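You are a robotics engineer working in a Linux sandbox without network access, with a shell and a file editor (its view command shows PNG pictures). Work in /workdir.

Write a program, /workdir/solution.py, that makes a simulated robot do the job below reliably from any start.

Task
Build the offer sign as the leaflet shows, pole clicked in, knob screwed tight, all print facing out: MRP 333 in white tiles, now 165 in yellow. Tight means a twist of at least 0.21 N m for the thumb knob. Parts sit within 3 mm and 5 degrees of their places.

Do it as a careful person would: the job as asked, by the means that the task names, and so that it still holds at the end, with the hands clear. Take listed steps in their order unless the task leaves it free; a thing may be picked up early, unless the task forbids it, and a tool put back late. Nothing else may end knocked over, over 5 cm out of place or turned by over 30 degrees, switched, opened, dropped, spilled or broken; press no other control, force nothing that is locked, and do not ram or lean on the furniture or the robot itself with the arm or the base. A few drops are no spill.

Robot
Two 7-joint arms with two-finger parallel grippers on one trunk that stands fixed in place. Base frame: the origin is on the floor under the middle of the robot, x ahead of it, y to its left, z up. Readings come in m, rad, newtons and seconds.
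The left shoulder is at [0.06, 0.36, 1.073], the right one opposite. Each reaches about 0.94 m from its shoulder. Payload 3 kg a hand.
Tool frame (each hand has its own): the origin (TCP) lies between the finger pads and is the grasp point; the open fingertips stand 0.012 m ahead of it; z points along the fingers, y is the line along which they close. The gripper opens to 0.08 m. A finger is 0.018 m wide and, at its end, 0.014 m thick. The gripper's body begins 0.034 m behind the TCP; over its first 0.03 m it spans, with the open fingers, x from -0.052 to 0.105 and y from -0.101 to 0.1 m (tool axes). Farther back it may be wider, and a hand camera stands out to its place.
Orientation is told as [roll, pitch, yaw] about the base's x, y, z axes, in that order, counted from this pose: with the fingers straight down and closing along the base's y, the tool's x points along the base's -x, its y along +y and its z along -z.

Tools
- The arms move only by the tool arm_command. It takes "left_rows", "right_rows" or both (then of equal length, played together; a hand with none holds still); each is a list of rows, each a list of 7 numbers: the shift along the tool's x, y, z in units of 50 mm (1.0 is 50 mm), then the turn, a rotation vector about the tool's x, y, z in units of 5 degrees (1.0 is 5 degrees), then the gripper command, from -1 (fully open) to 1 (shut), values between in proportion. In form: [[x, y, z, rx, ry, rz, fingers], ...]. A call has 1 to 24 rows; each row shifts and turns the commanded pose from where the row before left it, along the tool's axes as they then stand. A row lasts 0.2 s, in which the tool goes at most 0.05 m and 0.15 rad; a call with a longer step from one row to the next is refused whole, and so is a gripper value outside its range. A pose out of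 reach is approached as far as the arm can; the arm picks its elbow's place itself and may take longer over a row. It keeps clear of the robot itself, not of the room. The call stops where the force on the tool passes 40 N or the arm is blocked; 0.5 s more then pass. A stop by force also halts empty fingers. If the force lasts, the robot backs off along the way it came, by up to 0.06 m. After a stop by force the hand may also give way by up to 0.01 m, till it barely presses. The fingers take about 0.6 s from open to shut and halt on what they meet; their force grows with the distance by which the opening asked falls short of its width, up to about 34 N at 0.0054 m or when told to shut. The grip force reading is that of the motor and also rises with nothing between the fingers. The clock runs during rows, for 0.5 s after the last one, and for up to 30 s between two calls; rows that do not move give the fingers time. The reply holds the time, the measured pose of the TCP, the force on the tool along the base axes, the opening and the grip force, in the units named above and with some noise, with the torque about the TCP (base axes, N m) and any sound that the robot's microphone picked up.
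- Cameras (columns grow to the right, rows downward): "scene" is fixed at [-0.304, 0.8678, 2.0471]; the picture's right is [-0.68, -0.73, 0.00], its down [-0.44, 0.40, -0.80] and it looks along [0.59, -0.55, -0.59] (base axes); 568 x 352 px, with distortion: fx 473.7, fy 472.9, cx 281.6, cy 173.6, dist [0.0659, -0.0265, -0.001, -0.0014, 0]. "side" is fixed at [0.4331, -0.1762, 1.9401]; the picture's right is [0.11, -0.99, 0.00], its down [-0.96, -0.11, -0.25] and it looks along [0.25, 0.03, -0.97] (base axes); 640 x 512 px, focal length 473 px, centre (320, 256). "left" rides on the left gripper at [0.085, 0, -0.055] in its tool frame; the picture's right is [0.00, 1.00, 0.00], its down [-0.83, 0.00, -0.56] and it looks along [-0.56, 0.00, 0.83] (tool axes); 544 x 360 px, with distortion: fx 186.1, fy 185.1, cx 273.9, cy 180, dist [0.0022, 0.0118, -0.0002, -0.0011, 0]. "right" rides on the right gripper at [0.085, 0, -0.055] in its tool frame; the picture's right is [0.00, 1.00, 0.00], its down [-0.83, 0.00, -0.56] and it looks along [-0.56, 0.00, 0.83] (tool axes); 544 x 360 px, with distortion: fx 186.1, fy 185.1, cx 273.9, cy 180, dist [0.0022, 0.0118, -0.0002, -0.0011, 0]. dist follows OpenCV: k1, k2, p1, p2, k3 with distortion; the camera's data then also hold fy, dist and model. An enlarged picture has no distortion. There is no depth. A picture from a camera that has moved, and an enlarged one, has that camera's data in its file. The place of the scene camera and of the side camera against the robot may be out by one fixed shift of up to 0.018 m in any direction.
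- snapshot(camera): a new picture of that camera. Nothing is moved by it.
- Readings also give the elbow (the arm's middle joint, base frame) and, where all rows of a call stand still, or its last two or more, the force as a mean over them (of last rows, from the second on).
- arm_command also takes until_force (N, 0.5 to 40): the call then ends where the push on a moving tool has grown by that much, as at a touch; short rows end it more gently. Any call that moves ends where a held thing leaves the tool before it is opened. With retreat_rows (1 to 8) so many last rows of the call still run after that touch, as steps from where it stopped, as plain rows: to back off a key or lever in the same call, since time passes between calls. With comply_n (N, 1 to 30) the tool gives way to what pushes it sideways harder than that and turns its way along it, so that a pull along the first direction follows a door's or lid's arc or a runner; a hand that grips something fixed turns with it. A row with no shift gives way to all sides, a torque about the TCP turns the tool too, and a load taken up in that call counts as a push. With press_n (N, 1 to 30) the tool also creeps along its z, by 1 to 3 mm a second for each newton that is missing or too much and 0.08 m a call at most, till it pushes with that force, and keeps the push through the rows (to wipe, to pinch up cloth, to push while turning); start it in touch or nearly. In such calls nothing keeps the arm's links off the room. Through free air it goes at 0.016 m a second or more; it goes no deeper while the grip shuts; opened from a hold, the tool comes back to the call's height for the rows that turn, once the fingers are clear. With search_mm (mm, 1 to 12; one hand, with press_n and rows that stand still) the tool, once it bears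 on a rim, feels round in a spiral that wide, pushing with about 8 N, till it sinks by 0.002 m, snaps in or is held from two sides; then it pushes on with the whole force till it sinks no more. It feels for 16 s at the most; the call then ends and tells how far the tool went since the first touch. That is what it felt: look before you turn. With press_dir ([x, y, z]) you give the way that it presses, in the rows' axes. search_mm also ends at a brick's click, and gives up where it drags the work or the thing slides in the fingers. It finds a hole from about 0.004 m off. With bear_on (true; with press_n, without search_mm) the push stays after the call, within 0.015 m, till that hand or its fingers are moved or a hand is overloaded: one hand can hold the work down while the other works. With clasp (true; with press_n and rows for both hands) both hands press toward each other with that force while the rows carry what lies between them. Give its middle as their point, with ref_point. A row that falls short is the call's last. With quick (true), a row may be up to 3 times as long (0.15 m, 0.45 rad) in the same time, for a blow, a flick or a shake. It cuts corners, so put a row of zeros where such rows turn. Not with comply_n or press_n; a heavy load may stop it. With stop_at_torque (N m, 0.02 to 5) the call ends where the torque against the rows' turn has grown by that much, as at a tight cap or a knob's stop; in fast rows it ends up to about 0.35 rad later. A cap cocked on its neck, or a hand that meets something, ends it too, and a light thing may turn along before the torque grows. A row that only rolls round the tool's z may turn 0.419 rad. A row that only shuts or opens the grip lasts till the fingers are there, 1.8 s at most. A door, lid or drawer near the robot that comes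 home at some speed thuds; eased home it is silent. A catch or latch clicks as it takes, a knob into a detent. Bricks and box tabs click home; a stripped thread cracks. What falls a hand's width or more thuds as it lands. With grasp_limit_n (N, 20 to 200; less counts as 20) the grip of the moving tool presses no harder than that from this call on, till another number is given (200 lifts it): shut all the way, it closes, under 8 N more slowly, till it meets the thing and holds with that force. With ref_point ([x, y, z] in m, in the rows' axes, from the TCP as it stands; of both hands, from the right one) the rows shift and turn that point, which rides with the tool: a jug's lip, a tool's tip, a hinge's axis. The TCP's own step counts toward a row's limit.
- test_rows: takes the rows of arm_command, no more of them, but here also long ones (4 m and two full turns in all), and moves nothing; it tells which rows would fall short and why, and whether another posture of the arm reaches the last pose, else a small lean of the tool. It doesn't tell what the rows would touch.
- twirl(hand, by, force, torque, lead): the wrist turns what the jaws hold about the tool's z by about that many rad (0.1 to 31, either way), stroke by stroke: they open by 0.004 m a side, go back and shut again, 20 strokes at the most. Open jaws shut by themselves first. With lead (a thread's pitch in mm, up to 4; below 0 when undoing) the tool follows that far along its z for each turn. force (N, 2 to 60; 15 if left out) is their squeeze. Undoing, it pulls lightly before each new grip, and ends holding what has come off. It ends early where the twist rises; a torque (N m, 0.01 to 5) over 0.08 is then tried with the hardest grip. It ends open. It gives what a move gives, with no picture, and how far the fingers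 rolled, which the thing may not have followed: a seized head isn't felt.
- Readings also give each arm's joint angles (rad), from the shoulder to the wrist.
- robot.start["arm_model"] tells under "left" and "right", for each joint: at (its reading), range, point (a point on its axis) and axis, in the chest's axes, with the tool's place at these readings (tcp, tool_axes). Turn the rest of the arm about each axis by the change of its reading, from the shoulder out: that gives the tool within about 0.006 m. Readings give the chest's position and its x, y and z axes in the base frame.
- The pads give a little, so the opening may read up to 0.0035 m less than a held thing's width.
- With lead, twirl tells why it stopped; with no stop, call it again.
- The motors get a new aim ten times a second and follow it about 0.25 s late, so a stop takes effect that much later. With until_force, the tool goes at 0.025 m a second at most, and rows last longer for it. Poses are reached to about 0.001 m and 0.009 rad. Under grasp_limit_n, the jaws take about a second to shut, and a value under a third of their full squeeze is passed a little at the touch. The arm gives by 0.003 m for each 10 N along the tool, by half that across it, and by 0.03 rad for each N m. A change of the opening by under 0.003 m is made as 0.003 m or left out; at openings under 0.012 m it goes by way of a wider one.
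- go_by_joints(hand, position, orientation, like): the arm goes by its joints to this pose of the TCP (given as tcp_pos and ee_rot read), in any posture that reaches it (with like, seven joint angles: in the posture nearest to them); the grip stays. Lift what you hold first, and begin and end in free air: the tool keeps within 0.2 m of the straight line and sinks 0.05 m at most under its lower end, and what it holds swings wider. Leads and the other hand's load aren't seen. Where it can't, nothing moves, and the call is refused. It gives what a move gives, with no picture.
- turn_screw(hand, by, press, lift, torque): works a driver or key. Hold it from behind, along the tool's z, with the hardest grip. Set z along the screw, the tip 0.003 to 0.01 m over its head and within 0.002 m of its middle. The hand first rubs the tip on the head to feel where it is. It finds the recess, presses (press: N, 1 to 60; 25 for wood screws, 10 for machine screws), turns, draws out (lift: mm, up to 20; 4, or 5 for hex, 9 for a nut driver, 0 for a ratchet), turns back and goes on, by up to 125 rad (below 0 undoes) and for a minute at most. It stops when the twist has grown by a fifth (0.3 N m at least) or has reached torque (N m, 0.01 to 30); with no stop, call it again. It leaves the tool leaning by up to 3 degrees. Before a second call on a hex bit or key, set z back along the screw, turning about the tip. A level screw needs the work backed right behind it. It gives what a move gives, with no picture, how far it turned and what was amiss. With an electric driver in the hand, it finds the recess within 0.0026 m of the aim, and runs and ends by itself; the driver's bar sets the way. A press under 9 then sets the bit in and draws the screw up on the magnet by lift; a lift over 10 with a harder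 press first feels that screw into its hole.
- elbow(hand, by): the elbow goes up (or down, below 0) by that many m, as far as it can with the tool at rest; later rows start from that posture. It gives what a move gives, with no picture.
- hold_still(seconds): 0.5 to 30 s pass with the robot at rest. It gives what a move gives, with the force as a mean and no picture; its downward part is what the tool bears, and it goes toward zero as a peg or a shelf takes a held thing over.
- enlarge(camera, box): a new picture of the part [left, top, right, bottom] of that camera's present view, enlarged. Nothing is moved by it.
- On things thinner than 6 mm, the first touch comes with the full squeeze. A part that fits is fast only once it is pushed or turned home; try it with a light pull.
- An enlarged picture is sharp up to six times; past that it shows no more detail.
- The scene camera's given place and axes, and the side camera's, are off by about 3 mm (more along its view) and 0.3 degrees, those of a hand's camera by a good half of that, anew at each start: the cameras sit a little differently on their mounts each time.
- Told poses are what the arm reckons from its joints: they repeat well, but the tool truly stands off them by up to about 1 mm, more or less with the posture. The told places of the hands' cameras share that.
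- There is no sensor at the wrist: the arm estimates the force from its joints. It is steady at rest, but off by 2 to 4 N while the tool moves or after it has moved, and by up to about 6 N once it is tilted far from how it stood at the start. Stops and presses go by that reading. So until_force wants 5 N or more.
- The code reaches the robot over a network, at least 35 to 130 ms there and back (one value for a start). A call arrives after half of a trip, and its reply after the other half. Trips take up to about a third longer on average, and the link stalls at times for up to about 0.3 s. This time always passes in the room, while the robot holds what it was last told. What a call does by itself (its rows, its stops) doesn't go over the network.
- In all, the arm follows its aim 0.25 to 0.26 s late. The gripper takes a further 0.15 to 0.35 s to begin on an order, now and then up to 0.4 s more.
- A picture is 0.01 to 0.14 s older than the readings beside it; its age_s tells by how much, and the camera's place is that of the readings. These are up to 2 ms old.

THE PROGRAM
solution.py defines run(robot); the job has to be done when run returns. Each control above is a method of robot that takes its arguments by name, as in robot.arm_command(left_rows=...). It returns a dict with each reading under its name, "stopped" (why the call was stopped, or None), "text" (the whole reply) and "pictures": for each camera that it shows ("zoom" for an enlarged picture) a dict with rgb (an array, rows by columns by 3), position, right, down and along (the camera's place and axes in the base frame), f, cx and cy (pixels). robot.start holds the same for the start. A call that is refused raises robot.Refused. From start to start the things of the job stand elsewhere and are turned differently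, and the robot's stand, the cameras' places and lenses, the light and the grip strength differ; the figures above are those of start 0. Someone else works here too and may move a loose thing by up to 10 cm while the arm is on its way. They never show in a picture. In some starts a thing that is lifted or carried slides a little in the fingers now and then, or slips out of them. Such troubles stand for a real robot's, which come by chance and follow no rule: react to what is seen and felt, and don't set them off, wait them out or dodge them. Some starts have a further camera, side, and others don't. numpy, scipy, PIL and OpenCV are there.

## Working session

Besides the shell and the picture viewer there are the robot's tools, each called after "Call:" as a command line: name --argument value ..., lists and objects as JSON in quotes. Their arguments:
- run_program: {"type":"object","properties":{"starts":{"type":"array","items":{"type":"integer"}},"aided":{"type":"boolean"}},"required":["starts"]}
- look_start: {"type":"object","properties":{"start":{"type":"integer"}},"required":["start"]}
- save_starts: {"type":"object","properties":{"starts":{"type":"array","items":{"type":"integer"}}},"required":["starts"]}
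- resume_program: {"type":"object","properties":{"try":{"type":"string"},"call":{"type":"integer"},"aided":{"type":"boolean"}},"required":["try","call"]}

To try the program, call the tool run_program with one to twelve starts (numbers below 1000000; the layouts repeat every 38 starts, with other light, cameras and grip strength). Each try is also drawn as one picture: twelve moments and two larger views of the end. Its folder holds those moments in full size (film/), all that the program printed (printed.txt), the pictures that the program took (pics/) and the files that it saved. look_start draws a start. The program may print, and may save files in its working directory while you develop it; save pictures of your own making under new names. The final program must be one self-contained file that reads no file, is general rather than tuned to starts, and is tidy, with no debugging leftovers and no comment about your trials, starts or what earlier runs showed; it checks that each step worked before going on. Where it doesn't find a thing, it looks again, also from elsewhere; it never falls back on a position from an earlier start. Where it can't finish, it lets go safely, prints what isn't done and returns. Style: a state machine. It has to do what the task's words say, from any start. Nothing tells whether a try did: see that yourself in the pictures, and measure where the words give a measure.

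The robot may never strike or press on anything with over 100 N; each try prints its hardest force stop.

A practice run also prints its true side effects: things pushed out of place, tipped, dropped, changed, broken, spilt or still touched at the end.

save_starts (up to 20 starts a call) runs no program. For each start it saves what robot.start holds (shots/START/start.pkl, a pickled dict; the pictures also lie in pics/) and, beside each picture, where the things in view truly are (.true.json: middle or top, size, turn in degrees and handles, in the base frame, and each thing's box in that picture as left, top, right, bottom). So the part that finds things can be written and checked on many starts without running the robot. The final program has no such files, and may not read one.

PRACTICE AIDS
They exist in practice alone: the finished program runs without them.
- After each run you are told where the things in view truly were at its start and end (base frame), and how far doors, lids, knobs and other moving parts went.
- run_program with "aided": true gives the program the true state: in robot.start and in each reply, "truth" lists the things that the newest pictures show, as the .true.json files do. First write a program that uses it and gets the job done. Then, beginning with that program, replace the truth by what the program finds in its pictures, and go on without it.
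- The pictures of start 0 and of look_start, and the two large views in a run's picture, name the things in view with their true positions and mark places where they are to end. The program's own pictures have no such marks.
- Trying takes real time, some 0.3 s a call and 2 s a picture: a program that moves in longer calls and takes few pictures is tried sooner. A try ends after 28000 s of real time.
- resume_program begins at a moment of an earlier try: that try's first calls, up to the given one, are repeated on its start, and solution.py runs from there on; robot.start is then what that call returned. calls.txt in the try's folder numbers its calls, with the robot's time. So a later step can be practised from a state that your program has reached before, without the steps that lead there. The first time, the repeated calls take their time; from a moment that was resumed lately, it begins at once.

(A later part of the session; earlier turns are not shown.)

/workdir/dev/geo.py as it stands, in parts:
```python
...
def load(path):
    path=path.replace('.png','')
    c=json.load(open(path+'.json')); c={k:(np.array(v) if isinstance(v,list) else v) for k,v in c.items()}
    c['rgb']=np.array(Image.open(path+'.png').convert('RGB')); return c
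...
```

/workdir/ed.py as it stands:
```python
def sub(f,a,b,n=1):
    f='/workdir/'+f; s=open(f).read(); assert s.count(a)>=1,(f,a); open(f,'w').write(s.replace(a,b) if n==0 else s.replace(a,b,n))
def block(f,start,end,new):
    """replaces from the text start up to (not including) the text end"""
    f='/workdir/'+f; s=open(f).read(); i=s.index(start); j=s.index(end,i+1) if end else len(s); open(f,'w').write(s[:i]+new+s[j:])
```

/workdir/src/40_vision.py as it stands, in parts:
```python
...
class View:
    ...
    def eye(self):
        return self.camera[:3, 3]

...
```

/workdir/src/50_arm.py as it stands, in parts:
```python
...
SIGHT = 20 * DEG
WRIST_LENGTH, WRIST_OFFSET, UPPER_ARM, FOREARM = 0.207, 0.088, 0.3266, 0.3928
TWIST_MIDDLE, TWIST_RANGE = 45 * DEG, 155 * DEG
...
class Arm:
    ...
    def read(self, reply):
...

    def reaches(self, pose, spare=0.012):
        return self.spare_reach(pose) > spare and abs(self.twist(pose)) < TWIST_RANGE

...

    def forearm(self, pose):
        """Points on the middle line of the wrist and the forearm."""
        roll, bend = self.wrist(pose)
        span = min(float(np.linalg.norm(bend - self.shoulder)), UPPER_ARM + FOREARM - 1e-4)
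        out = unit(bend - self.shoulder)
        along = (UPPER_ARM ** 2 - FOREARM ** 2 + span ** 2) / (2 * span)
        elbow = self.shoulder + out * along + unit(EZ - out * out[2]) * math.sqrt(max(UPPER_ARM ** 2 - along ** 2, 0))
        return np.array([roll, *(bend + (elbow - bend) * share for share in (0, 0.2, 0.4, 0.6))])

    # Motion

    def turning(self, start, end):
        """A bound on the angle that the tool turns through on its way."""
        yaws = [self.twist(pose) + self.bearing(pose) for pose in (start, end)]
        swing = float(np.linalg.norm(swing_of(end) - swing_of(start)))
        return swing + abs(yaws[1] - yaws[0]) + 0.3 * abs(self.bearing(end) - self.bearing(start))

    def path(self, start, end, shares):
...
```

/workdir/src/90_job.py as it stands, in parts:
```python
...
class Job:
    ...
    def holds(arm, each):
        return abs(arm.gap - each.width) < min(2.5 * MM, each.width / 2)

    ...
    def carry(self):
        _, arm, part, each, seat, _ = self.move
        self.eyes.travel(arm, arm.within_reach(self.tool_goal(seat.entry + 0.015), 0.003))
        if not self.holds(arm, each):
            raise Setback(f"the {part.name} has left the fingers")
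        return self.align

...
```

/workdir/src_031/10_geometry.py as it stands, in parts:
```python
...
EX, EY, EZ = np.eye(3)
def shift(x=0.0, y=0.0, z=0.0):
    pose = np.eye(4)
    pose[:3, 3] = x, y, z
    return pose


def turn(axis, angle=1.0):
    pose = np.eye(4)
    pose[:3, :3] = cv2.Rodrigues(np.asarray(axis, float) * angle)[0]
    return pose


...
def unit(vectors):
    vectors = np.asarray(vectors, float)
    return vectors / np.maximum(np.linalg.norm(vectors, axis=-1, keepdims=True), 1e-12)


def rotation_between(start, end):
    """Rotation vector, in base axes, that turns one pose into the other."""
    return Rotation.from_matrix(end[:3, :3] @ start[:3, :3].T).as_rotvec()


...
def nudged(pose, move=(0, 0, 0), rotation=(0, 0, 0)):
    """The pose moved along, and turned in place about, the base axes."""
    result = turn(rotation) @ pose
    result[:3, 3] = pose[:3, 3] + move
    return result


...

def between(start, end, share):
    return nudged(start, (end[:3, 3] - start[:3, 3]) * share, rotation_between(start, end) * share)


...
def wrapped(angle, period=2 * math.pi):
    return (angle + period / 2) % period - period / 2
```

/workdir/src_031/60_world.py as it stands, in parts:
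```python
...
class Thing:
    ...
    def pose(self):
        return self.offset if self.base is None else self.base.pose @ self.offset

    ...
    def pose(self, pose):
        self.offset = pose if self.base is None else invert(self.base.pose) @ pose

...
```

View /workdir/v/m.png

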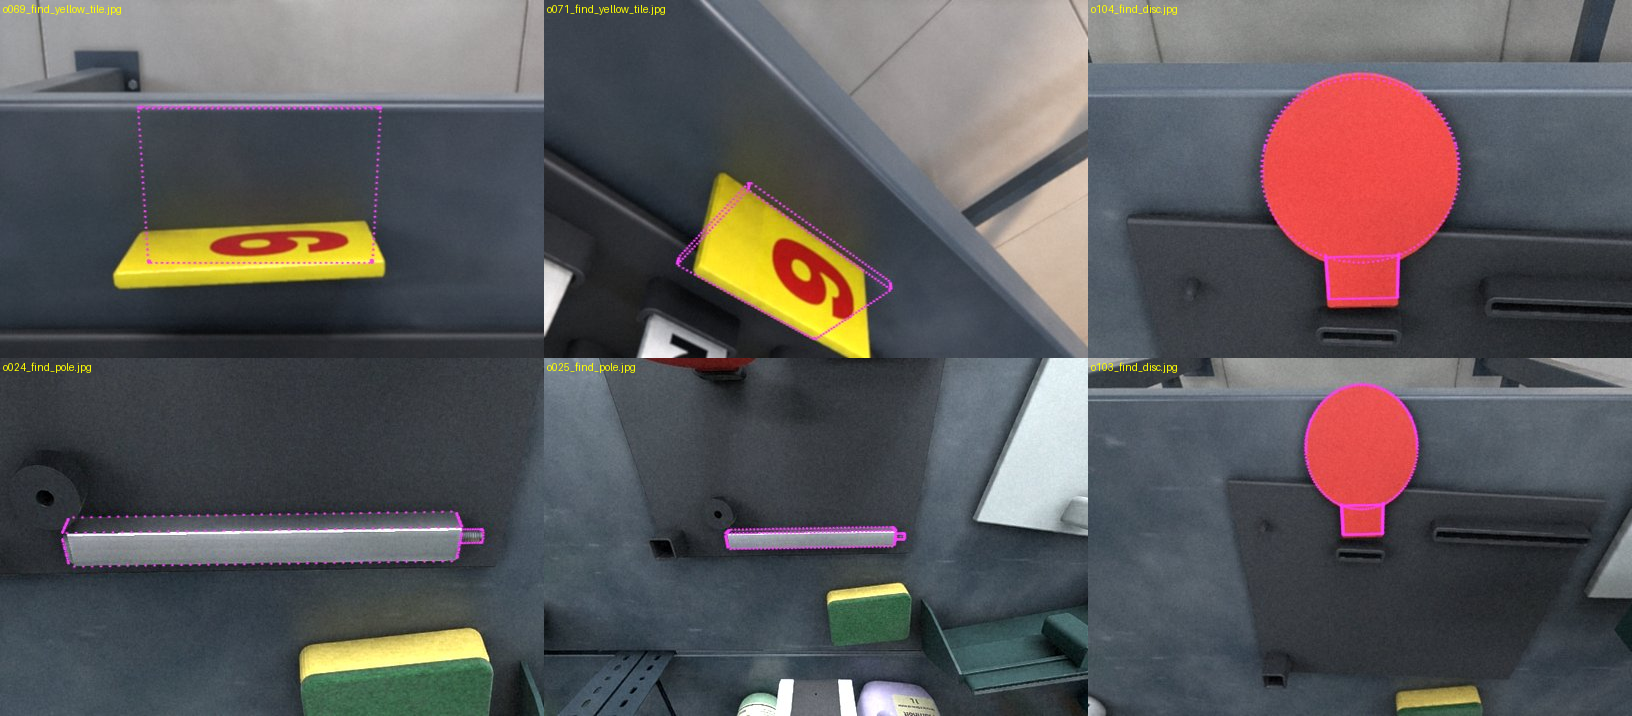

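```bash
cd /workdir
grep -n -A28 -m1 "approach right knob" runs/032_start57/log.txt | cut -c1-215; grep -n "frame" runs/032_start49/log.txt | head -12 | cut -c1-170; grep -n "plan_pull" -A3 runs/032_start49/log.txt | cut -c1-150
```

```text
89:#144 246s/562s approach right knob  lean 40 cost 0.72 -> frame
90-      o038 fit knob 0.68 moved [-0.8 -0.6  0.1] 0.1deg  err [-0.8 -1.4 -0.1] h-33 tilt0 
91-      go failed right [ 959.2 -360.4  914.9] miss [ 0.6 -3.3  4.3] 0.5deg spare 18 twist 124 swing [ -6.3 -39.5   0. ] q [-0.11, 1.17, 0.2, 0.87, -0.55, 0.45, -2.66]
92-   SETBACK the right arm fell short 
93-#150 257s/572s recover 
94-#153 260s/576s approach right knob  lean 40 cost 0.71 -> frame
95-      o039 fit knob 0.67 moved [ 0.2  0.  -0.1] 0.0deg  err [-0.6 -1.3 -0.2] h-33 tilt0 
96-       right arm_command #157 ['stopped in row 1 (right hand): the arm was blocked (forearm '] [0.5, 0.0, 1.5] 0.0458
97-      go failed right [ 959.4 -360.3  914.8] miss [ 2.2 -2.7  9. ] 1.0deg spare 17 twist 124 swing [ -6.3 -39.5   0. ] q [-0.11, 1.16, 0.2, 0.88, -0.55, 0.44, -2.66]
98-   SETBACK the right arm was stopped: stopped in row 1 (right hand): the arm was blocked (forearm on something outside); the commanded pose is now the measured one 
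99-#157 264s/581s recover 
100-#159 266s/583s approach right knob  lean 40 cost 0.72 -> frame
101-      o040 fit knob 0.64 moved [-0.1  0.2  0.4] 0.0deg  err [-0.7 -1.2  0.2] h-33 tilt0 
102-      go failed right [ 959.3 -360.2  915.2] miss [ 1.4 -0.8  7.3] 0.5deg spare 17 twist 124 swing [ -6.3 -39.5   0. ] q [-0.11, 1.16, 0.21, 0.88, -0.55, 0.45, -2.66]
103-   SETBACK the right arm fell short 
104-#163 269s/587s recover 
105-#165 272s/590s approach right knob  lean 40 cost 0.72 -> frame
106-      o041 fit knob 0.65 moved [ 0.  0. -0.] 0.1deg  err [-0.6 -1.1  0.2] h-33 tilt0 
107-      go failed right [ 959.4 -360.1  915.2] miss [ 1.2 -1.9  5.4] 0.4deg spare 17 twist 124 swing [ -6.4 -39.5   0. ] q [-0.11, 1.17, 0.21, 0.87, -0.55, 0.46, -2.66]
108-   SETBACK the right arm fell short 
109-#170 277s/595s recover 
110-#173 281s/599s approach right knob  lean 40 cost 0.72 -> frame
111-      o042 fit knob 0.68 moved [-0.2  0.1  0.1] 0.2deg  err [-0.8 -1.1  0.3] h-33 tilt0 
112-      go failed right [ 959.2 -360.1  915.3] miss [ 1.  -2.3  4.4] 0.5deg spare 18 twist 124 swing [ -6.5 -39.5   0. ] q [-0.11, 1.17, 0.21, 0.87, -0.56, 0.45, -2.65]
113-   SETBACK the right arm fell short 
114-#177 284s/603s recover 
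115-#180 287s/608s approach right knob  lean 40 cost 0.71 -> frame
116-      o043 fit knob 0.65 moved [ 0.3 -0.1  0.1] 0.2deg  err [-0.6 -1.2  0.4] h-34 tilt0 
117-      go failed right [ 959.4 -360.2  915.4] miss [ 0.4 -1.3  4.3] 0.4deg spare 17 twist 124 swing [ -6.6 -39.4   0. ] q [-0.11, 1.16, 0.2, 0.88, -0.56, 0.45, -2.63]
6:      o004 find frame 0.22 [855.4 -391.1 884.0] h93.6 t0.0  err [ 8.3 -0.8  1.5] h2 tilt3 68s
19:#28 57s/240s search frame
20:      o011 find frame 0.32 [851.2 -390.4 884.0] h92.3 t0.0  err [ 3.4 -0.2  1.5] h0 tilt3 8s
21:      o012 find frame 0.36 [849.6 -390.7 884.0] h92.0 t0.0  err [ 1.7 -0.4  1.5] h-0 tilt3 8s
22:      look_for frame True 0.45  err [-0.1 -0.4  0.6] h-0 tilt3
50:   SETBACK no hand can bring the frame to its place 
52:#77 148s/419s search frame
53:      o022 find frame 0.32 [849.9 -390.4 884.0] h92.6 t0.0  err [ 2.2 -0.1  1.5] h1 tilt3 10s
54:      o023 find frame 0.36 [849.2 -390.4 884.0] h91.9 t0.0  err [ 1.2 -0.1  1.5] h-0 tilt3 6s
55:      look_for frame True 0.47  err [ 0.  -0.3  0.9] h-0 tilt3
56:   SETBACK no hand can bring the frame to its place 
58:#85 166s/451s search frame
25:#37 75s/272s plan_pull 
26-      o013 find knob 0.37 [644.0 -580.0 876.0] h0.0 t0.0  err [-0. -0.  0.] h62 tilt0 9s
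27-      o014 find knob 0.47 [644.0 -579.9 876.0] h3.0 t0.0  err [-0.   0.1  0. ] h65 tilt0 7s
28-      look_for knob True 0.52  err [0.2 0.2 0. ] h65 tilt0
```

```bash
cd /workdir && ls runs/032_start57/film; python3 - <<'EOF'
import pickle,numpy as np
np.set_printoptions(precision=3,suppress=True,linewidth=200)
d=pickle.load(open('shots/19/start.pkl','rb'))
for h in('left','right'):
    m=d['arm_model'][h]; print(h)
    for k,v in m.items(): print(k,np.array(v).tolist())
print(d.keys())
EOF
```

```text
00_0s.png
01_48s.png
02_62s.png
03_86s.png
04_107s.png
05_129s.png
06_145s.png
07_175s.png
08_215s.png
09_255s.png
10_283s.png
11_324s.png
left
at [0.05184, -0.45867, 0.06667, 2.29493, 0.03089, 1.30306, 0.1042]
range [[-2.86234, 2.86234], [-1.72788, 1.72788], [-2.86234, 2.86234], [0.10472, 3.03687], [-2.86234, 2.86234], [-0.57596, 3.12414], [-3.64774, 2.07694]]
point [[0.06, 0.36, 0.0], [0.06, 0.36, 0.0], [-0.0797, 0.3673, 0.2833], [-0.0063, 0.3579, 0.3198], [0.3835, 0.3148, 0.2983], [0.3835, 0.3148, 0.2983], [0.4712, 0.3057, 0.1914]]
axis [[0.0, 0.0, -1.0], [0.0519, 0.9987, 0.0], [0.4421, -0.023, -0.8967], [0.1114, 0.9933, 0.0295], [-0.9596, 0.0998, 0.2631], [0.1034, 0.9946, -0.0003], [-0.0015, 0.0004, 1.0]]
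slides [False, False, False, False, False, False, False]
tcp [0.4713, 0.3057, 0.0914]
tool_axes [[-1.0, -0.0005, -0.0015], [-0.0005, 1.0, -0.0004], [0.0015, -0.0004, -1.0]]
right
at [0.27733, -0.07854, 0.08674, 1.83678, 0.00681, 1.3816, 0.36128]
range [[-2.86234, 2.86234], [-1.72788, 1.72788], [-2.86234, 2.86234], [0.10472, 3.03687], [-2.86234, 2.86234], [-0.57596, 3.12414], [-3.64774, 2.07694]]
point [[0.06, -0.36, 0.0], [0.06, -0.36, 0.0], [0.0362, -0.3668, 0.315], [0.113, -0.3375, 0.3215], [0.48, -0.1977, 0.3308], [0.48, -0.1977, 0.3308], [0.5624, -0.1665, 0.224]]
axis [[0.0, 0.0, 1.0], [-0.2738, 0.9618, 0.0], [-0.0754, -0.0215, 0.9969], [-0.3558, 0.9346, -0.0068], [0.9186, 0.3483, -0.1867], [-0.3546, 0.935, -0.0001], [0.0014, 0.0004, -1.0]]
slides [False, False, False, False, False, False, False]
tcp [0.5625, -0.1664, 0.124]
tool_axes [[-1.0, -0.0011, -0.0014], [-0.0011, 1.0, 0.0004], [0.0014, 0.0004, -1.0]]
dict_keys(['stopped', 'text', 'time', 'left_tcp_pos', 'left_ee_rot', 'left_wrist_force', 'left_torque', 'left_finger_gap', 'left_grip_force', 'left_joint angles', 'left_elbow', 'right_tcp_pos', 'right_ee_rot', 'right_wrist_force', 'right_torque', 'right_finger_gap', 'right_grip_force', 'right_joint angles', 'right_elbow', 'chest position', 'chest axes', 'pictures', 'arm_model'])
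```

View /workdir/runs/032_start57/film.png

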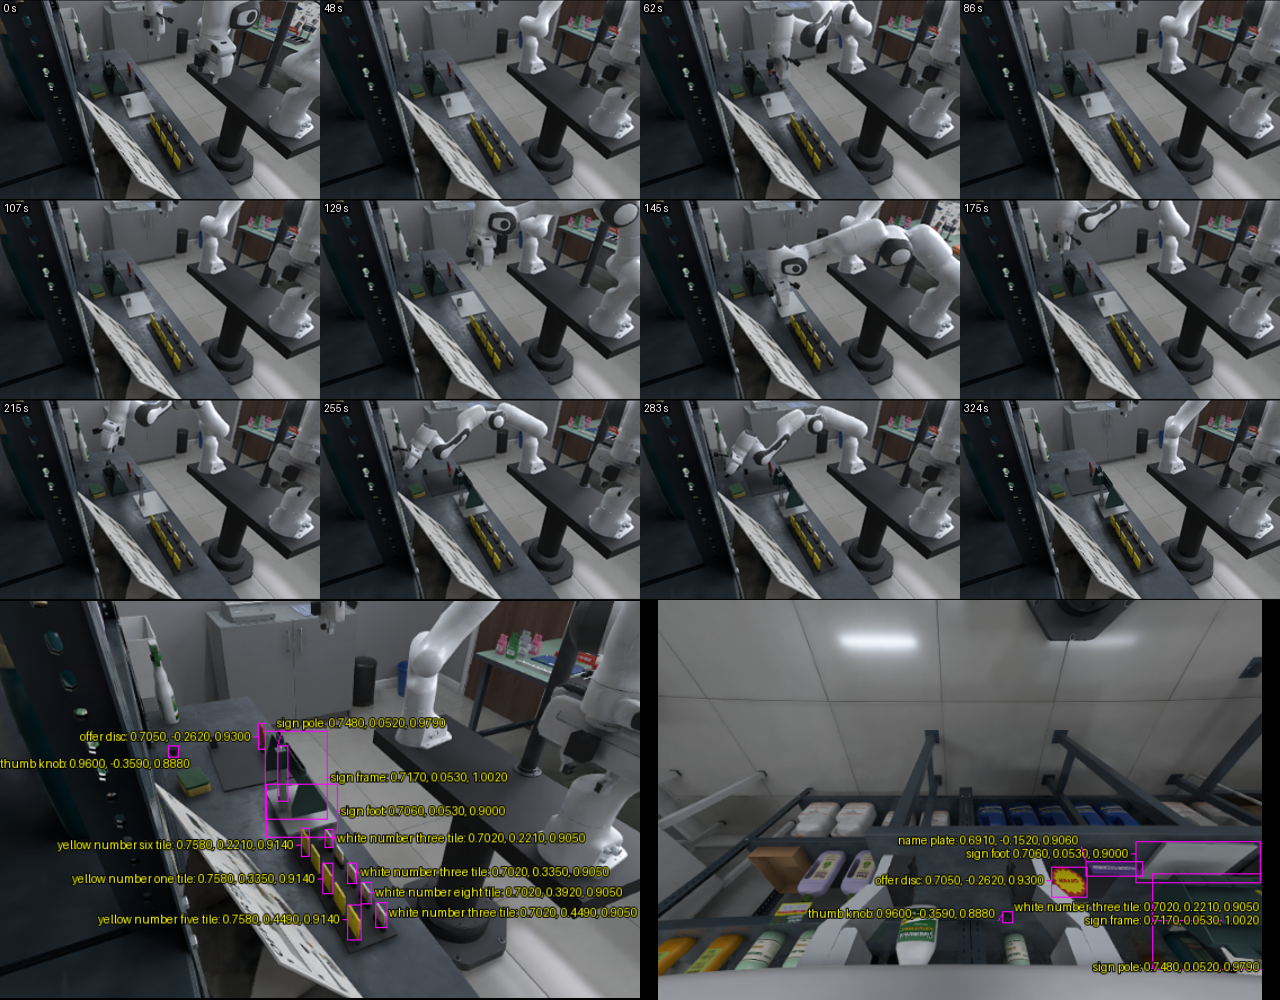

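```bash
cd /workdir && cat > dev/fk.py <<'EOF'
exec(open('/workdir/dev/core.py').read())
def fk(model,q,chest):
    P=np.array(model['point'])+chest; A=np.array(model['axis']); T=np.eye(4); pts=[]; axs=[]
    for p,a,at_,qi in zip(P,A,model['at'],q):
        pts.append(carry(T,p)); axs.append(T[:3,:3]@a); T=T@shift(*p)@turn(a,qi-at_)@shift(*-p)
    tool=shift(*(np.array(model['tcp'])+chest)); tool[:3,:3]=np.array(model['tool_axes']).T
    return np.array(pts),np.array(axs),T@tool
if __name__=='__main__':
    np.set_printoptions(precision=3)
    d=pickle.load(open('shots/19/start.pkl','rb')); R=type('R',(),{'start':d})
    for side,q in(('right',[-0.11,1.17,0.2,0.87,-0.55,0.45,-2.66]),('right',[0.84,0.48,-0.92,1.66,0.74,1.23,-1.78]),('left',[0.37,-0.03,0.06,2.33,-0.5,0.43,0.83]),('right',[0.49,0.27,-0.28,1.77,-0.02,0.78,0.24])):
        arm=Arm(R,side); p,a,T=fk(d['arm_model'][side],q,np.array(d['chest position']))
        print('tcp',T[:3,3],'z',T[:3,2],'\n elbow',p[3],'bend',p[5],'axis6',a[5],'fore',a[4]); print(' model',arm.forearm(T)[:2].ravel())
        roll=carry(T,(0,0,-WRIST_LENGTH)); out=roll-arm.shoulder
        for i in range(4):
            side_=unit(np.cross(out,T[:3,2])); bend=roll-WRIST_OFFSET*np.cross(T[:3,2],side_)
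            span=min(np.linalg.norm(bend-arm.shoulder),UPPER_ARM+FOREARM-1e-4); o=unit(bend-arm.shoulder); along=(UPPER_ARM**2-FOREARM**2+span**2)/(2*span)
            elbow=arm.shoulder+o*along+unit(EZ-o*o[2])*math.sqrt(max(UPPER_ARM**2-along**2,0))
            f=unit(bend-elbow); up=unit(EZ-f*f[2]); out=f*math.cos(.2116)-up*math.sin(.2116)
            print('  it',i,'elbow',elbow,'bend',bend,'axis6',side_,'fore',out)
EOF
python3 dev/fk.py
```

```text
tcp [ 0.961 -0.365  0.919] z [ 0.638 -0.109 -0.762] 
 elbow [ 0.382 -0.379  1.122] bend [ 0.763 -0.373  1.026] axis6 [-0.204  0.93  -0.304] fore [ 0.897  0.054 -0.438]
 model [ 0.829 -0.343  1.076  0.761 -0.353  1.021]
  it 0 elbow [ 0.382 -0.357  1.126] bend [ 0.761 -0.353  1.021] axis6 [-0.022  0.987 -0.16 ] fore [ 0.886  0.009 -0.463]
  it 1 elbow [ 0.382 -0.363  1.125] bend [ 0.762 -0.367  1.024] axis6 [-0.144  0.955 -0.257] fore [ 0.891 -0.008 -0.454]
  it 2 elbow [ 0.382 -0.361  1.126] bend [ 0.762 -0.363  1.023] axis6 [-0.107  0.968 -0.228] fore [ 0.889 -0.003 -0.458]
  it 3 elbow [ 0.382 -0.362  1.125] bend [ 0.762 -0.364  1.023] axis6 [-0.119  0.964 -0.238] fore [ 0.89  -0.005 -0.457]
tcp [ 0.716 -0.258  1.063] z [ 0.047  0.307 -0.951] 
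 elbow [ 0.236 -0.262  1.33 ] bend [ 0.621 -0.297  1.264] axis6 [0.279 0.91  0.308] fore [ 0.92  -0.161 -0.358]
 model [ 0.706 -0.322  1.26   0.619 -0.332  1.252]
  it 0 elbow [ 0.238 -0.351  1.347] bend [ 0.619 -0.332  1.252] axis6 [-0.143  0.944  0.297] fore [ 0.897  0.045 -0.439]
  it 1 elbow [ 0.237 -0.345  1.347] bend [ 0.618 -0.312  1.259] axis6 [0.105 0.945 0.31 ] fore [ 0.902  0.079 -0.424]
  it 2 elbow [ 0.237 -0.346  1.347] bend [ 0.618 -0.315  1.258] axis6 [0.063 0.949 0.309] fore [ 0.901  0.073 -0.427]
  it 3 elbow [ 0.237 -0.346  1.347] bend [ 0.618 -0.314  1.258] axis6 [0.07  0.948 0.31 ] fore [ 0.901  0.074 -0.427]
tcp [0.587 0.122 1.043] z [ 0.478  0.002 -0.878] 
 elbow [0.126 0.329 1.391] bend [0.436 0.187 1.197] axis6 [0.656 0.664 0.359] fore [-0.678  0.31   0.666]
 model [0.488 0.121 1.225 0.42  0.162 1.188]
  it 0 elbow [0.125 0.324 1.391] bend [0.42  0.162 1.188] axis6 [0.412 0.883 0.227] fore [ 0.638 -0.35  -0.686]
  it 1 elbow [0.129 0.33  1.391] bend [0.445 0.195 1.202] axis6 [0.733 0.55  0.401] fore [ 0.695 -0.298 -0.655]
  it 2 elbow [0.126 0.329 1.391] bend [0.433 0.184 1.195] axis6 [0.624 0.703 0.342] fore [ 0.671 -0.317 -0.67 ]
  it 3 elbow [0.127 0.33  1.391] bend [0.438 0.188 1.198] axis6 [0.671 0.645 0.367] fore [ 0.681 -0.309 -0.665]
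tcp [ 0.736 -0.209  1.094] z [ 0.336 -0.011 -0.942] 
 elbow [ 0.213 -0.305  1.356] bend [ 0.586 -0.229  1.26 ] axis6 [-0.226  0.97  -0.092] fore [ 0.882  0.163 -0.442]
 model [ 0.666 -0.207  1.289  0.585 -0.228  1.26 ]
  it 0 elbow [ 0.216 -0.321  1.357] bend [ 0.585 -0.228  1.26 ] axis6 [-0.214  0.973 -0.088] fore [ 0.869  0.219 -0.444]
  it 1 elbow [ 0.217 -0.323  1.357] bend [ 0.588 -0.235  1.261] axis6 [-0.299  0.947 -0.118] fore [ 0.873  0.206 -0.442]
  it 2 elbow [ 0.217 -0.323  1.357] bend [ 0.587 -0.234  1.261] axis6 [-0.282  0.953 -0.111] fore [ 0.872  0.209 -0.443]
  it 3 elbow [ 0.217 -0.323  1.357] bend [ 0.587 -0.234  1.261] axis6 [-0.285  0.952 -0.113] fore [ 0.872  0.208 -0.443]
```

```bash
cd /workdir && cp -r src src_032
cat > /tmp/e.py <<'EOF'
from ed import *
block('src/50_arm.py','    # Reach\n','    def reaches(self','''    # Reach.  The first four also take stacks of poses.

    def wrist(self, pose):
        """The wrist's two joints: the one on the tool's axis, and the one that the forearm holds."""
        axis = pose[..., :3, 2]
        roll = pose[..., :3, 3] - WRIST_LENGTH * axis
        out = roll - self.shoulder
        return roll, roll - WRIST_OFFSET * unit(out - axis * np.sum(out * axis, axis=-1, keepdims=True))

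    def spare_reach(self, pose):
        return UPPER_ARM + FOREARM - np.linalg.norm(self.wrist(pose)[1] - self.shoulder, axis=-1)

    def bearing(self, pose):
        out = pose[..., :3, 3] - WRIST_LENGTH * pose[..., :3, 2] - self.shoulder
        return np.arctan2(out[..., 1], out[..., 0])

    def twist(self, pose):
        """How far the last joint stands from the middle of its range."""
        yaw = np.arctan2(-pose[..., 1, 0] - pose[..., 0, 1], pose[..., 1, 1] - pose[..., 0, 0])
        return wrapped(yaw - self.bearing(pose) + self.handedness * TWIST_MIDDLE)

''')
block('src/50_arm.py','    def forearm(self, pose):','    # Motion','''    def forearm(self, pose):
        """Centres of balls that cover the wrist and the forearm, which bulges to the left."""
        roll, bend = self.wrist(pose)
        for _ in range(2):
            span = min(float(np.linalg.norm(bend - self.shoulder)), UPPER_ARM + FOREARM - 1e-4)
            out = unit(bend - self.shoulder)
            along = (UPPER_ARM ** 2 - FOREARM ** 2 + span ** 2) / (2 * span)
            elbow = self.shoulder + out * along + unit(EZ - out * out[2]) * math.sqrt(max(UPPER_ARM ** 2 - along ** 2, 0))
            ahead = unit(bend - elbow)
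            ahead = unit(ahead - ELBOW_CRANK * unit(EZ - ahead * ahead[2]))
            left = unit(np.cross(ahead, pose[:3, 2]))
            left *= math.copysign(1, left @ np.cross(EZ, ahead))
            bend = roll - WRIST_OFFSET * np.cross(pose[:3, 2], left)
        balls = np.array([(0, 0), (0, 0.07), (0.09, 0.06), (0.16, 0.04), (0.23, 0), (0.3, 0)])
        return np.vstack([roll, bend + balls @ (-ahead, left)])

''')
sub('src/50_arm.py','WRIST_LENGTH, WRIST_OFFSET, UPPER_ARM, FOREARM = 0.207, 0.088, 0.3266, 0.3928','WRIST_LENGTH, WRIST_OFFSET, UPPER_ARM, FOREARM, ELBOW_CRANK = 0.207, 0.088, 0.3266, 0.3928, 0.215')
sub('src/10_geometry.py','''def between(start, end, share):
    return nudged(start, (end[:3, 3] - start[:3, 3]) * share, rotation_between(start, end) * share)
''','''def drawn_back(tool, length):
    """The tool drawn up as steeply as its open fingers can leave what stands between them."""
    return nudged(tool, length * unit(EZ - tool[:3, 1] * tool[2, 1]))


def turned_about(pose, point, rotation):
    """The pose turned about one of its own points."""
    turned = nudged(pose, rotation=rotation)
    return nudged(turned, carry(pose, point) - carry(turned, point))
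''')
EOF
python3 /tmp/e.py; cat ed.py; grep -n "between(" src/*.py | grep -v "_between"; grep -n "handled\|\.offsets\|QUARTERS\|TWELFTHS" src/*.py | grep -v 20_shape | grep -v 40_vision
```

```text
def sub(f,a,b,n=1):
    f='/workdir/'+f; s=open(f).read(); assert s.count(a)>=1,(f,a); open(f,'w').write(s.replace(a,b) if n==0 else s.replace(a,b,n))
def block(f,start,end,new):
    """replaces from the text start up to (not including) the text end"""
    f='/workdir/'+f; s=open(f).read(); i=s.index(start); j=s.index(end,i+1) if end else len(s); open(f,'w').write(s[:i]+new+s[j:])
src/30_parts.py:19:QUARTERS, TWELFTHS = range(0, 360, 90), range(0, 360, 30)
src/60_world.py:16:        self.sure = self.fast = self.handled = False
src/60_world.py:72:        self.offsets = [offset @ turn(EZ, angle * DEG) for angle in turns]
src/60_world.py:76:        return carry(self.base.pose, carry(self.offsets[0], self.tip) + self.entry * EZ)
src/60_world.py:83:        return min(self.offsets, key=lambda each: angle_between(each, offset))
src/60_world.py:109:        self.store(self.pole, Seat(self.holder, POLE, at(HOLDER_POLE), 30.0, QUARTERS))
src/60_world.py:113:        part.attach(seat.base, seat.offsets[0], seat)
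src/60_world.py:117:        return Seat(self.station, shape, invert(self.station.pose) @ pose, 0.0, TWELFTHS if shape is KNOB else (0,))
src/60_world.py:123:            part.attach(seat.base, seat.offsets[0] if part is self.pole else offset, seat)
src/65_grips.py:46:            for point, lean, back, cost in above + aside + below + tips for spin in TWELFTHS for side in {1, -1}]
src/65_grips.py:51:    POLE: [grip((0, 0, 158), spin, lean, 16, 40) for spin in QUARTERS for lean in range(-40, 41, 10)],
src/65_grips.py:87:    for (taking, arm, each), offset in product(takes(world, part, start), offsets or seat.offsets):
src/65_grips.py:105:        return [(seat, [offset]) for seat in world.stores for offset in seat.offsets
src/65_grips.py:113:    return [(seat, seat.offsets) for seat in seats]
src/70_eyes.py:151:        return find(world.whole(thing), ways_to_rest(thing.shape, thing.handled), [spot[:2] for spot in spots], views,
src/70_eyes.py:220:            part.attach(seat.base, seat.offsets[0], seat)
src/90_job.py:19:            Step("pole clicked into the foot", Seat(world.foot, POLE, at(POLE_IN_FOOT), 36.0, QUARTERS), None),
src/90_job.py:21:            Step("knob screwed tight", Seat(world.frame, KNOB, at(KNOB_ON_FRAME), 7.6, TWELFTHS), None),
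src/90_job.py:155:                        world.set_in(parts[0], step.seat, step.seat.offsets[0])
src/90_job.py:195:        self.taken_at, self.taken_from, part.handled = arm.pose, part.seat, True
src/90_job.py:306:        knob.offset = raised(seat.offsets[0], KNOB_LOOSE * MM / 2)
```

```bash
cd /workdir && ls && wc -l src/*.py
```

```text
build.py
dev
ed.py
mont.py
pics
runs
shots
solution.py
src
src_029
src_031
src_032
start0
tab.py
v
    12 src/00_head.py
    95 src/10_geometry.py
   162 src/20_shape.py
   210 src/30_parts.py
   309 src/40_vision.py
    44 src/45_digits.py
   259 src/50_arm.py
   234 src/60_world.py
   171 src/65_grips.py
   249 src/70_eyes.py
   400 src/90_job.py
  2145 total
```

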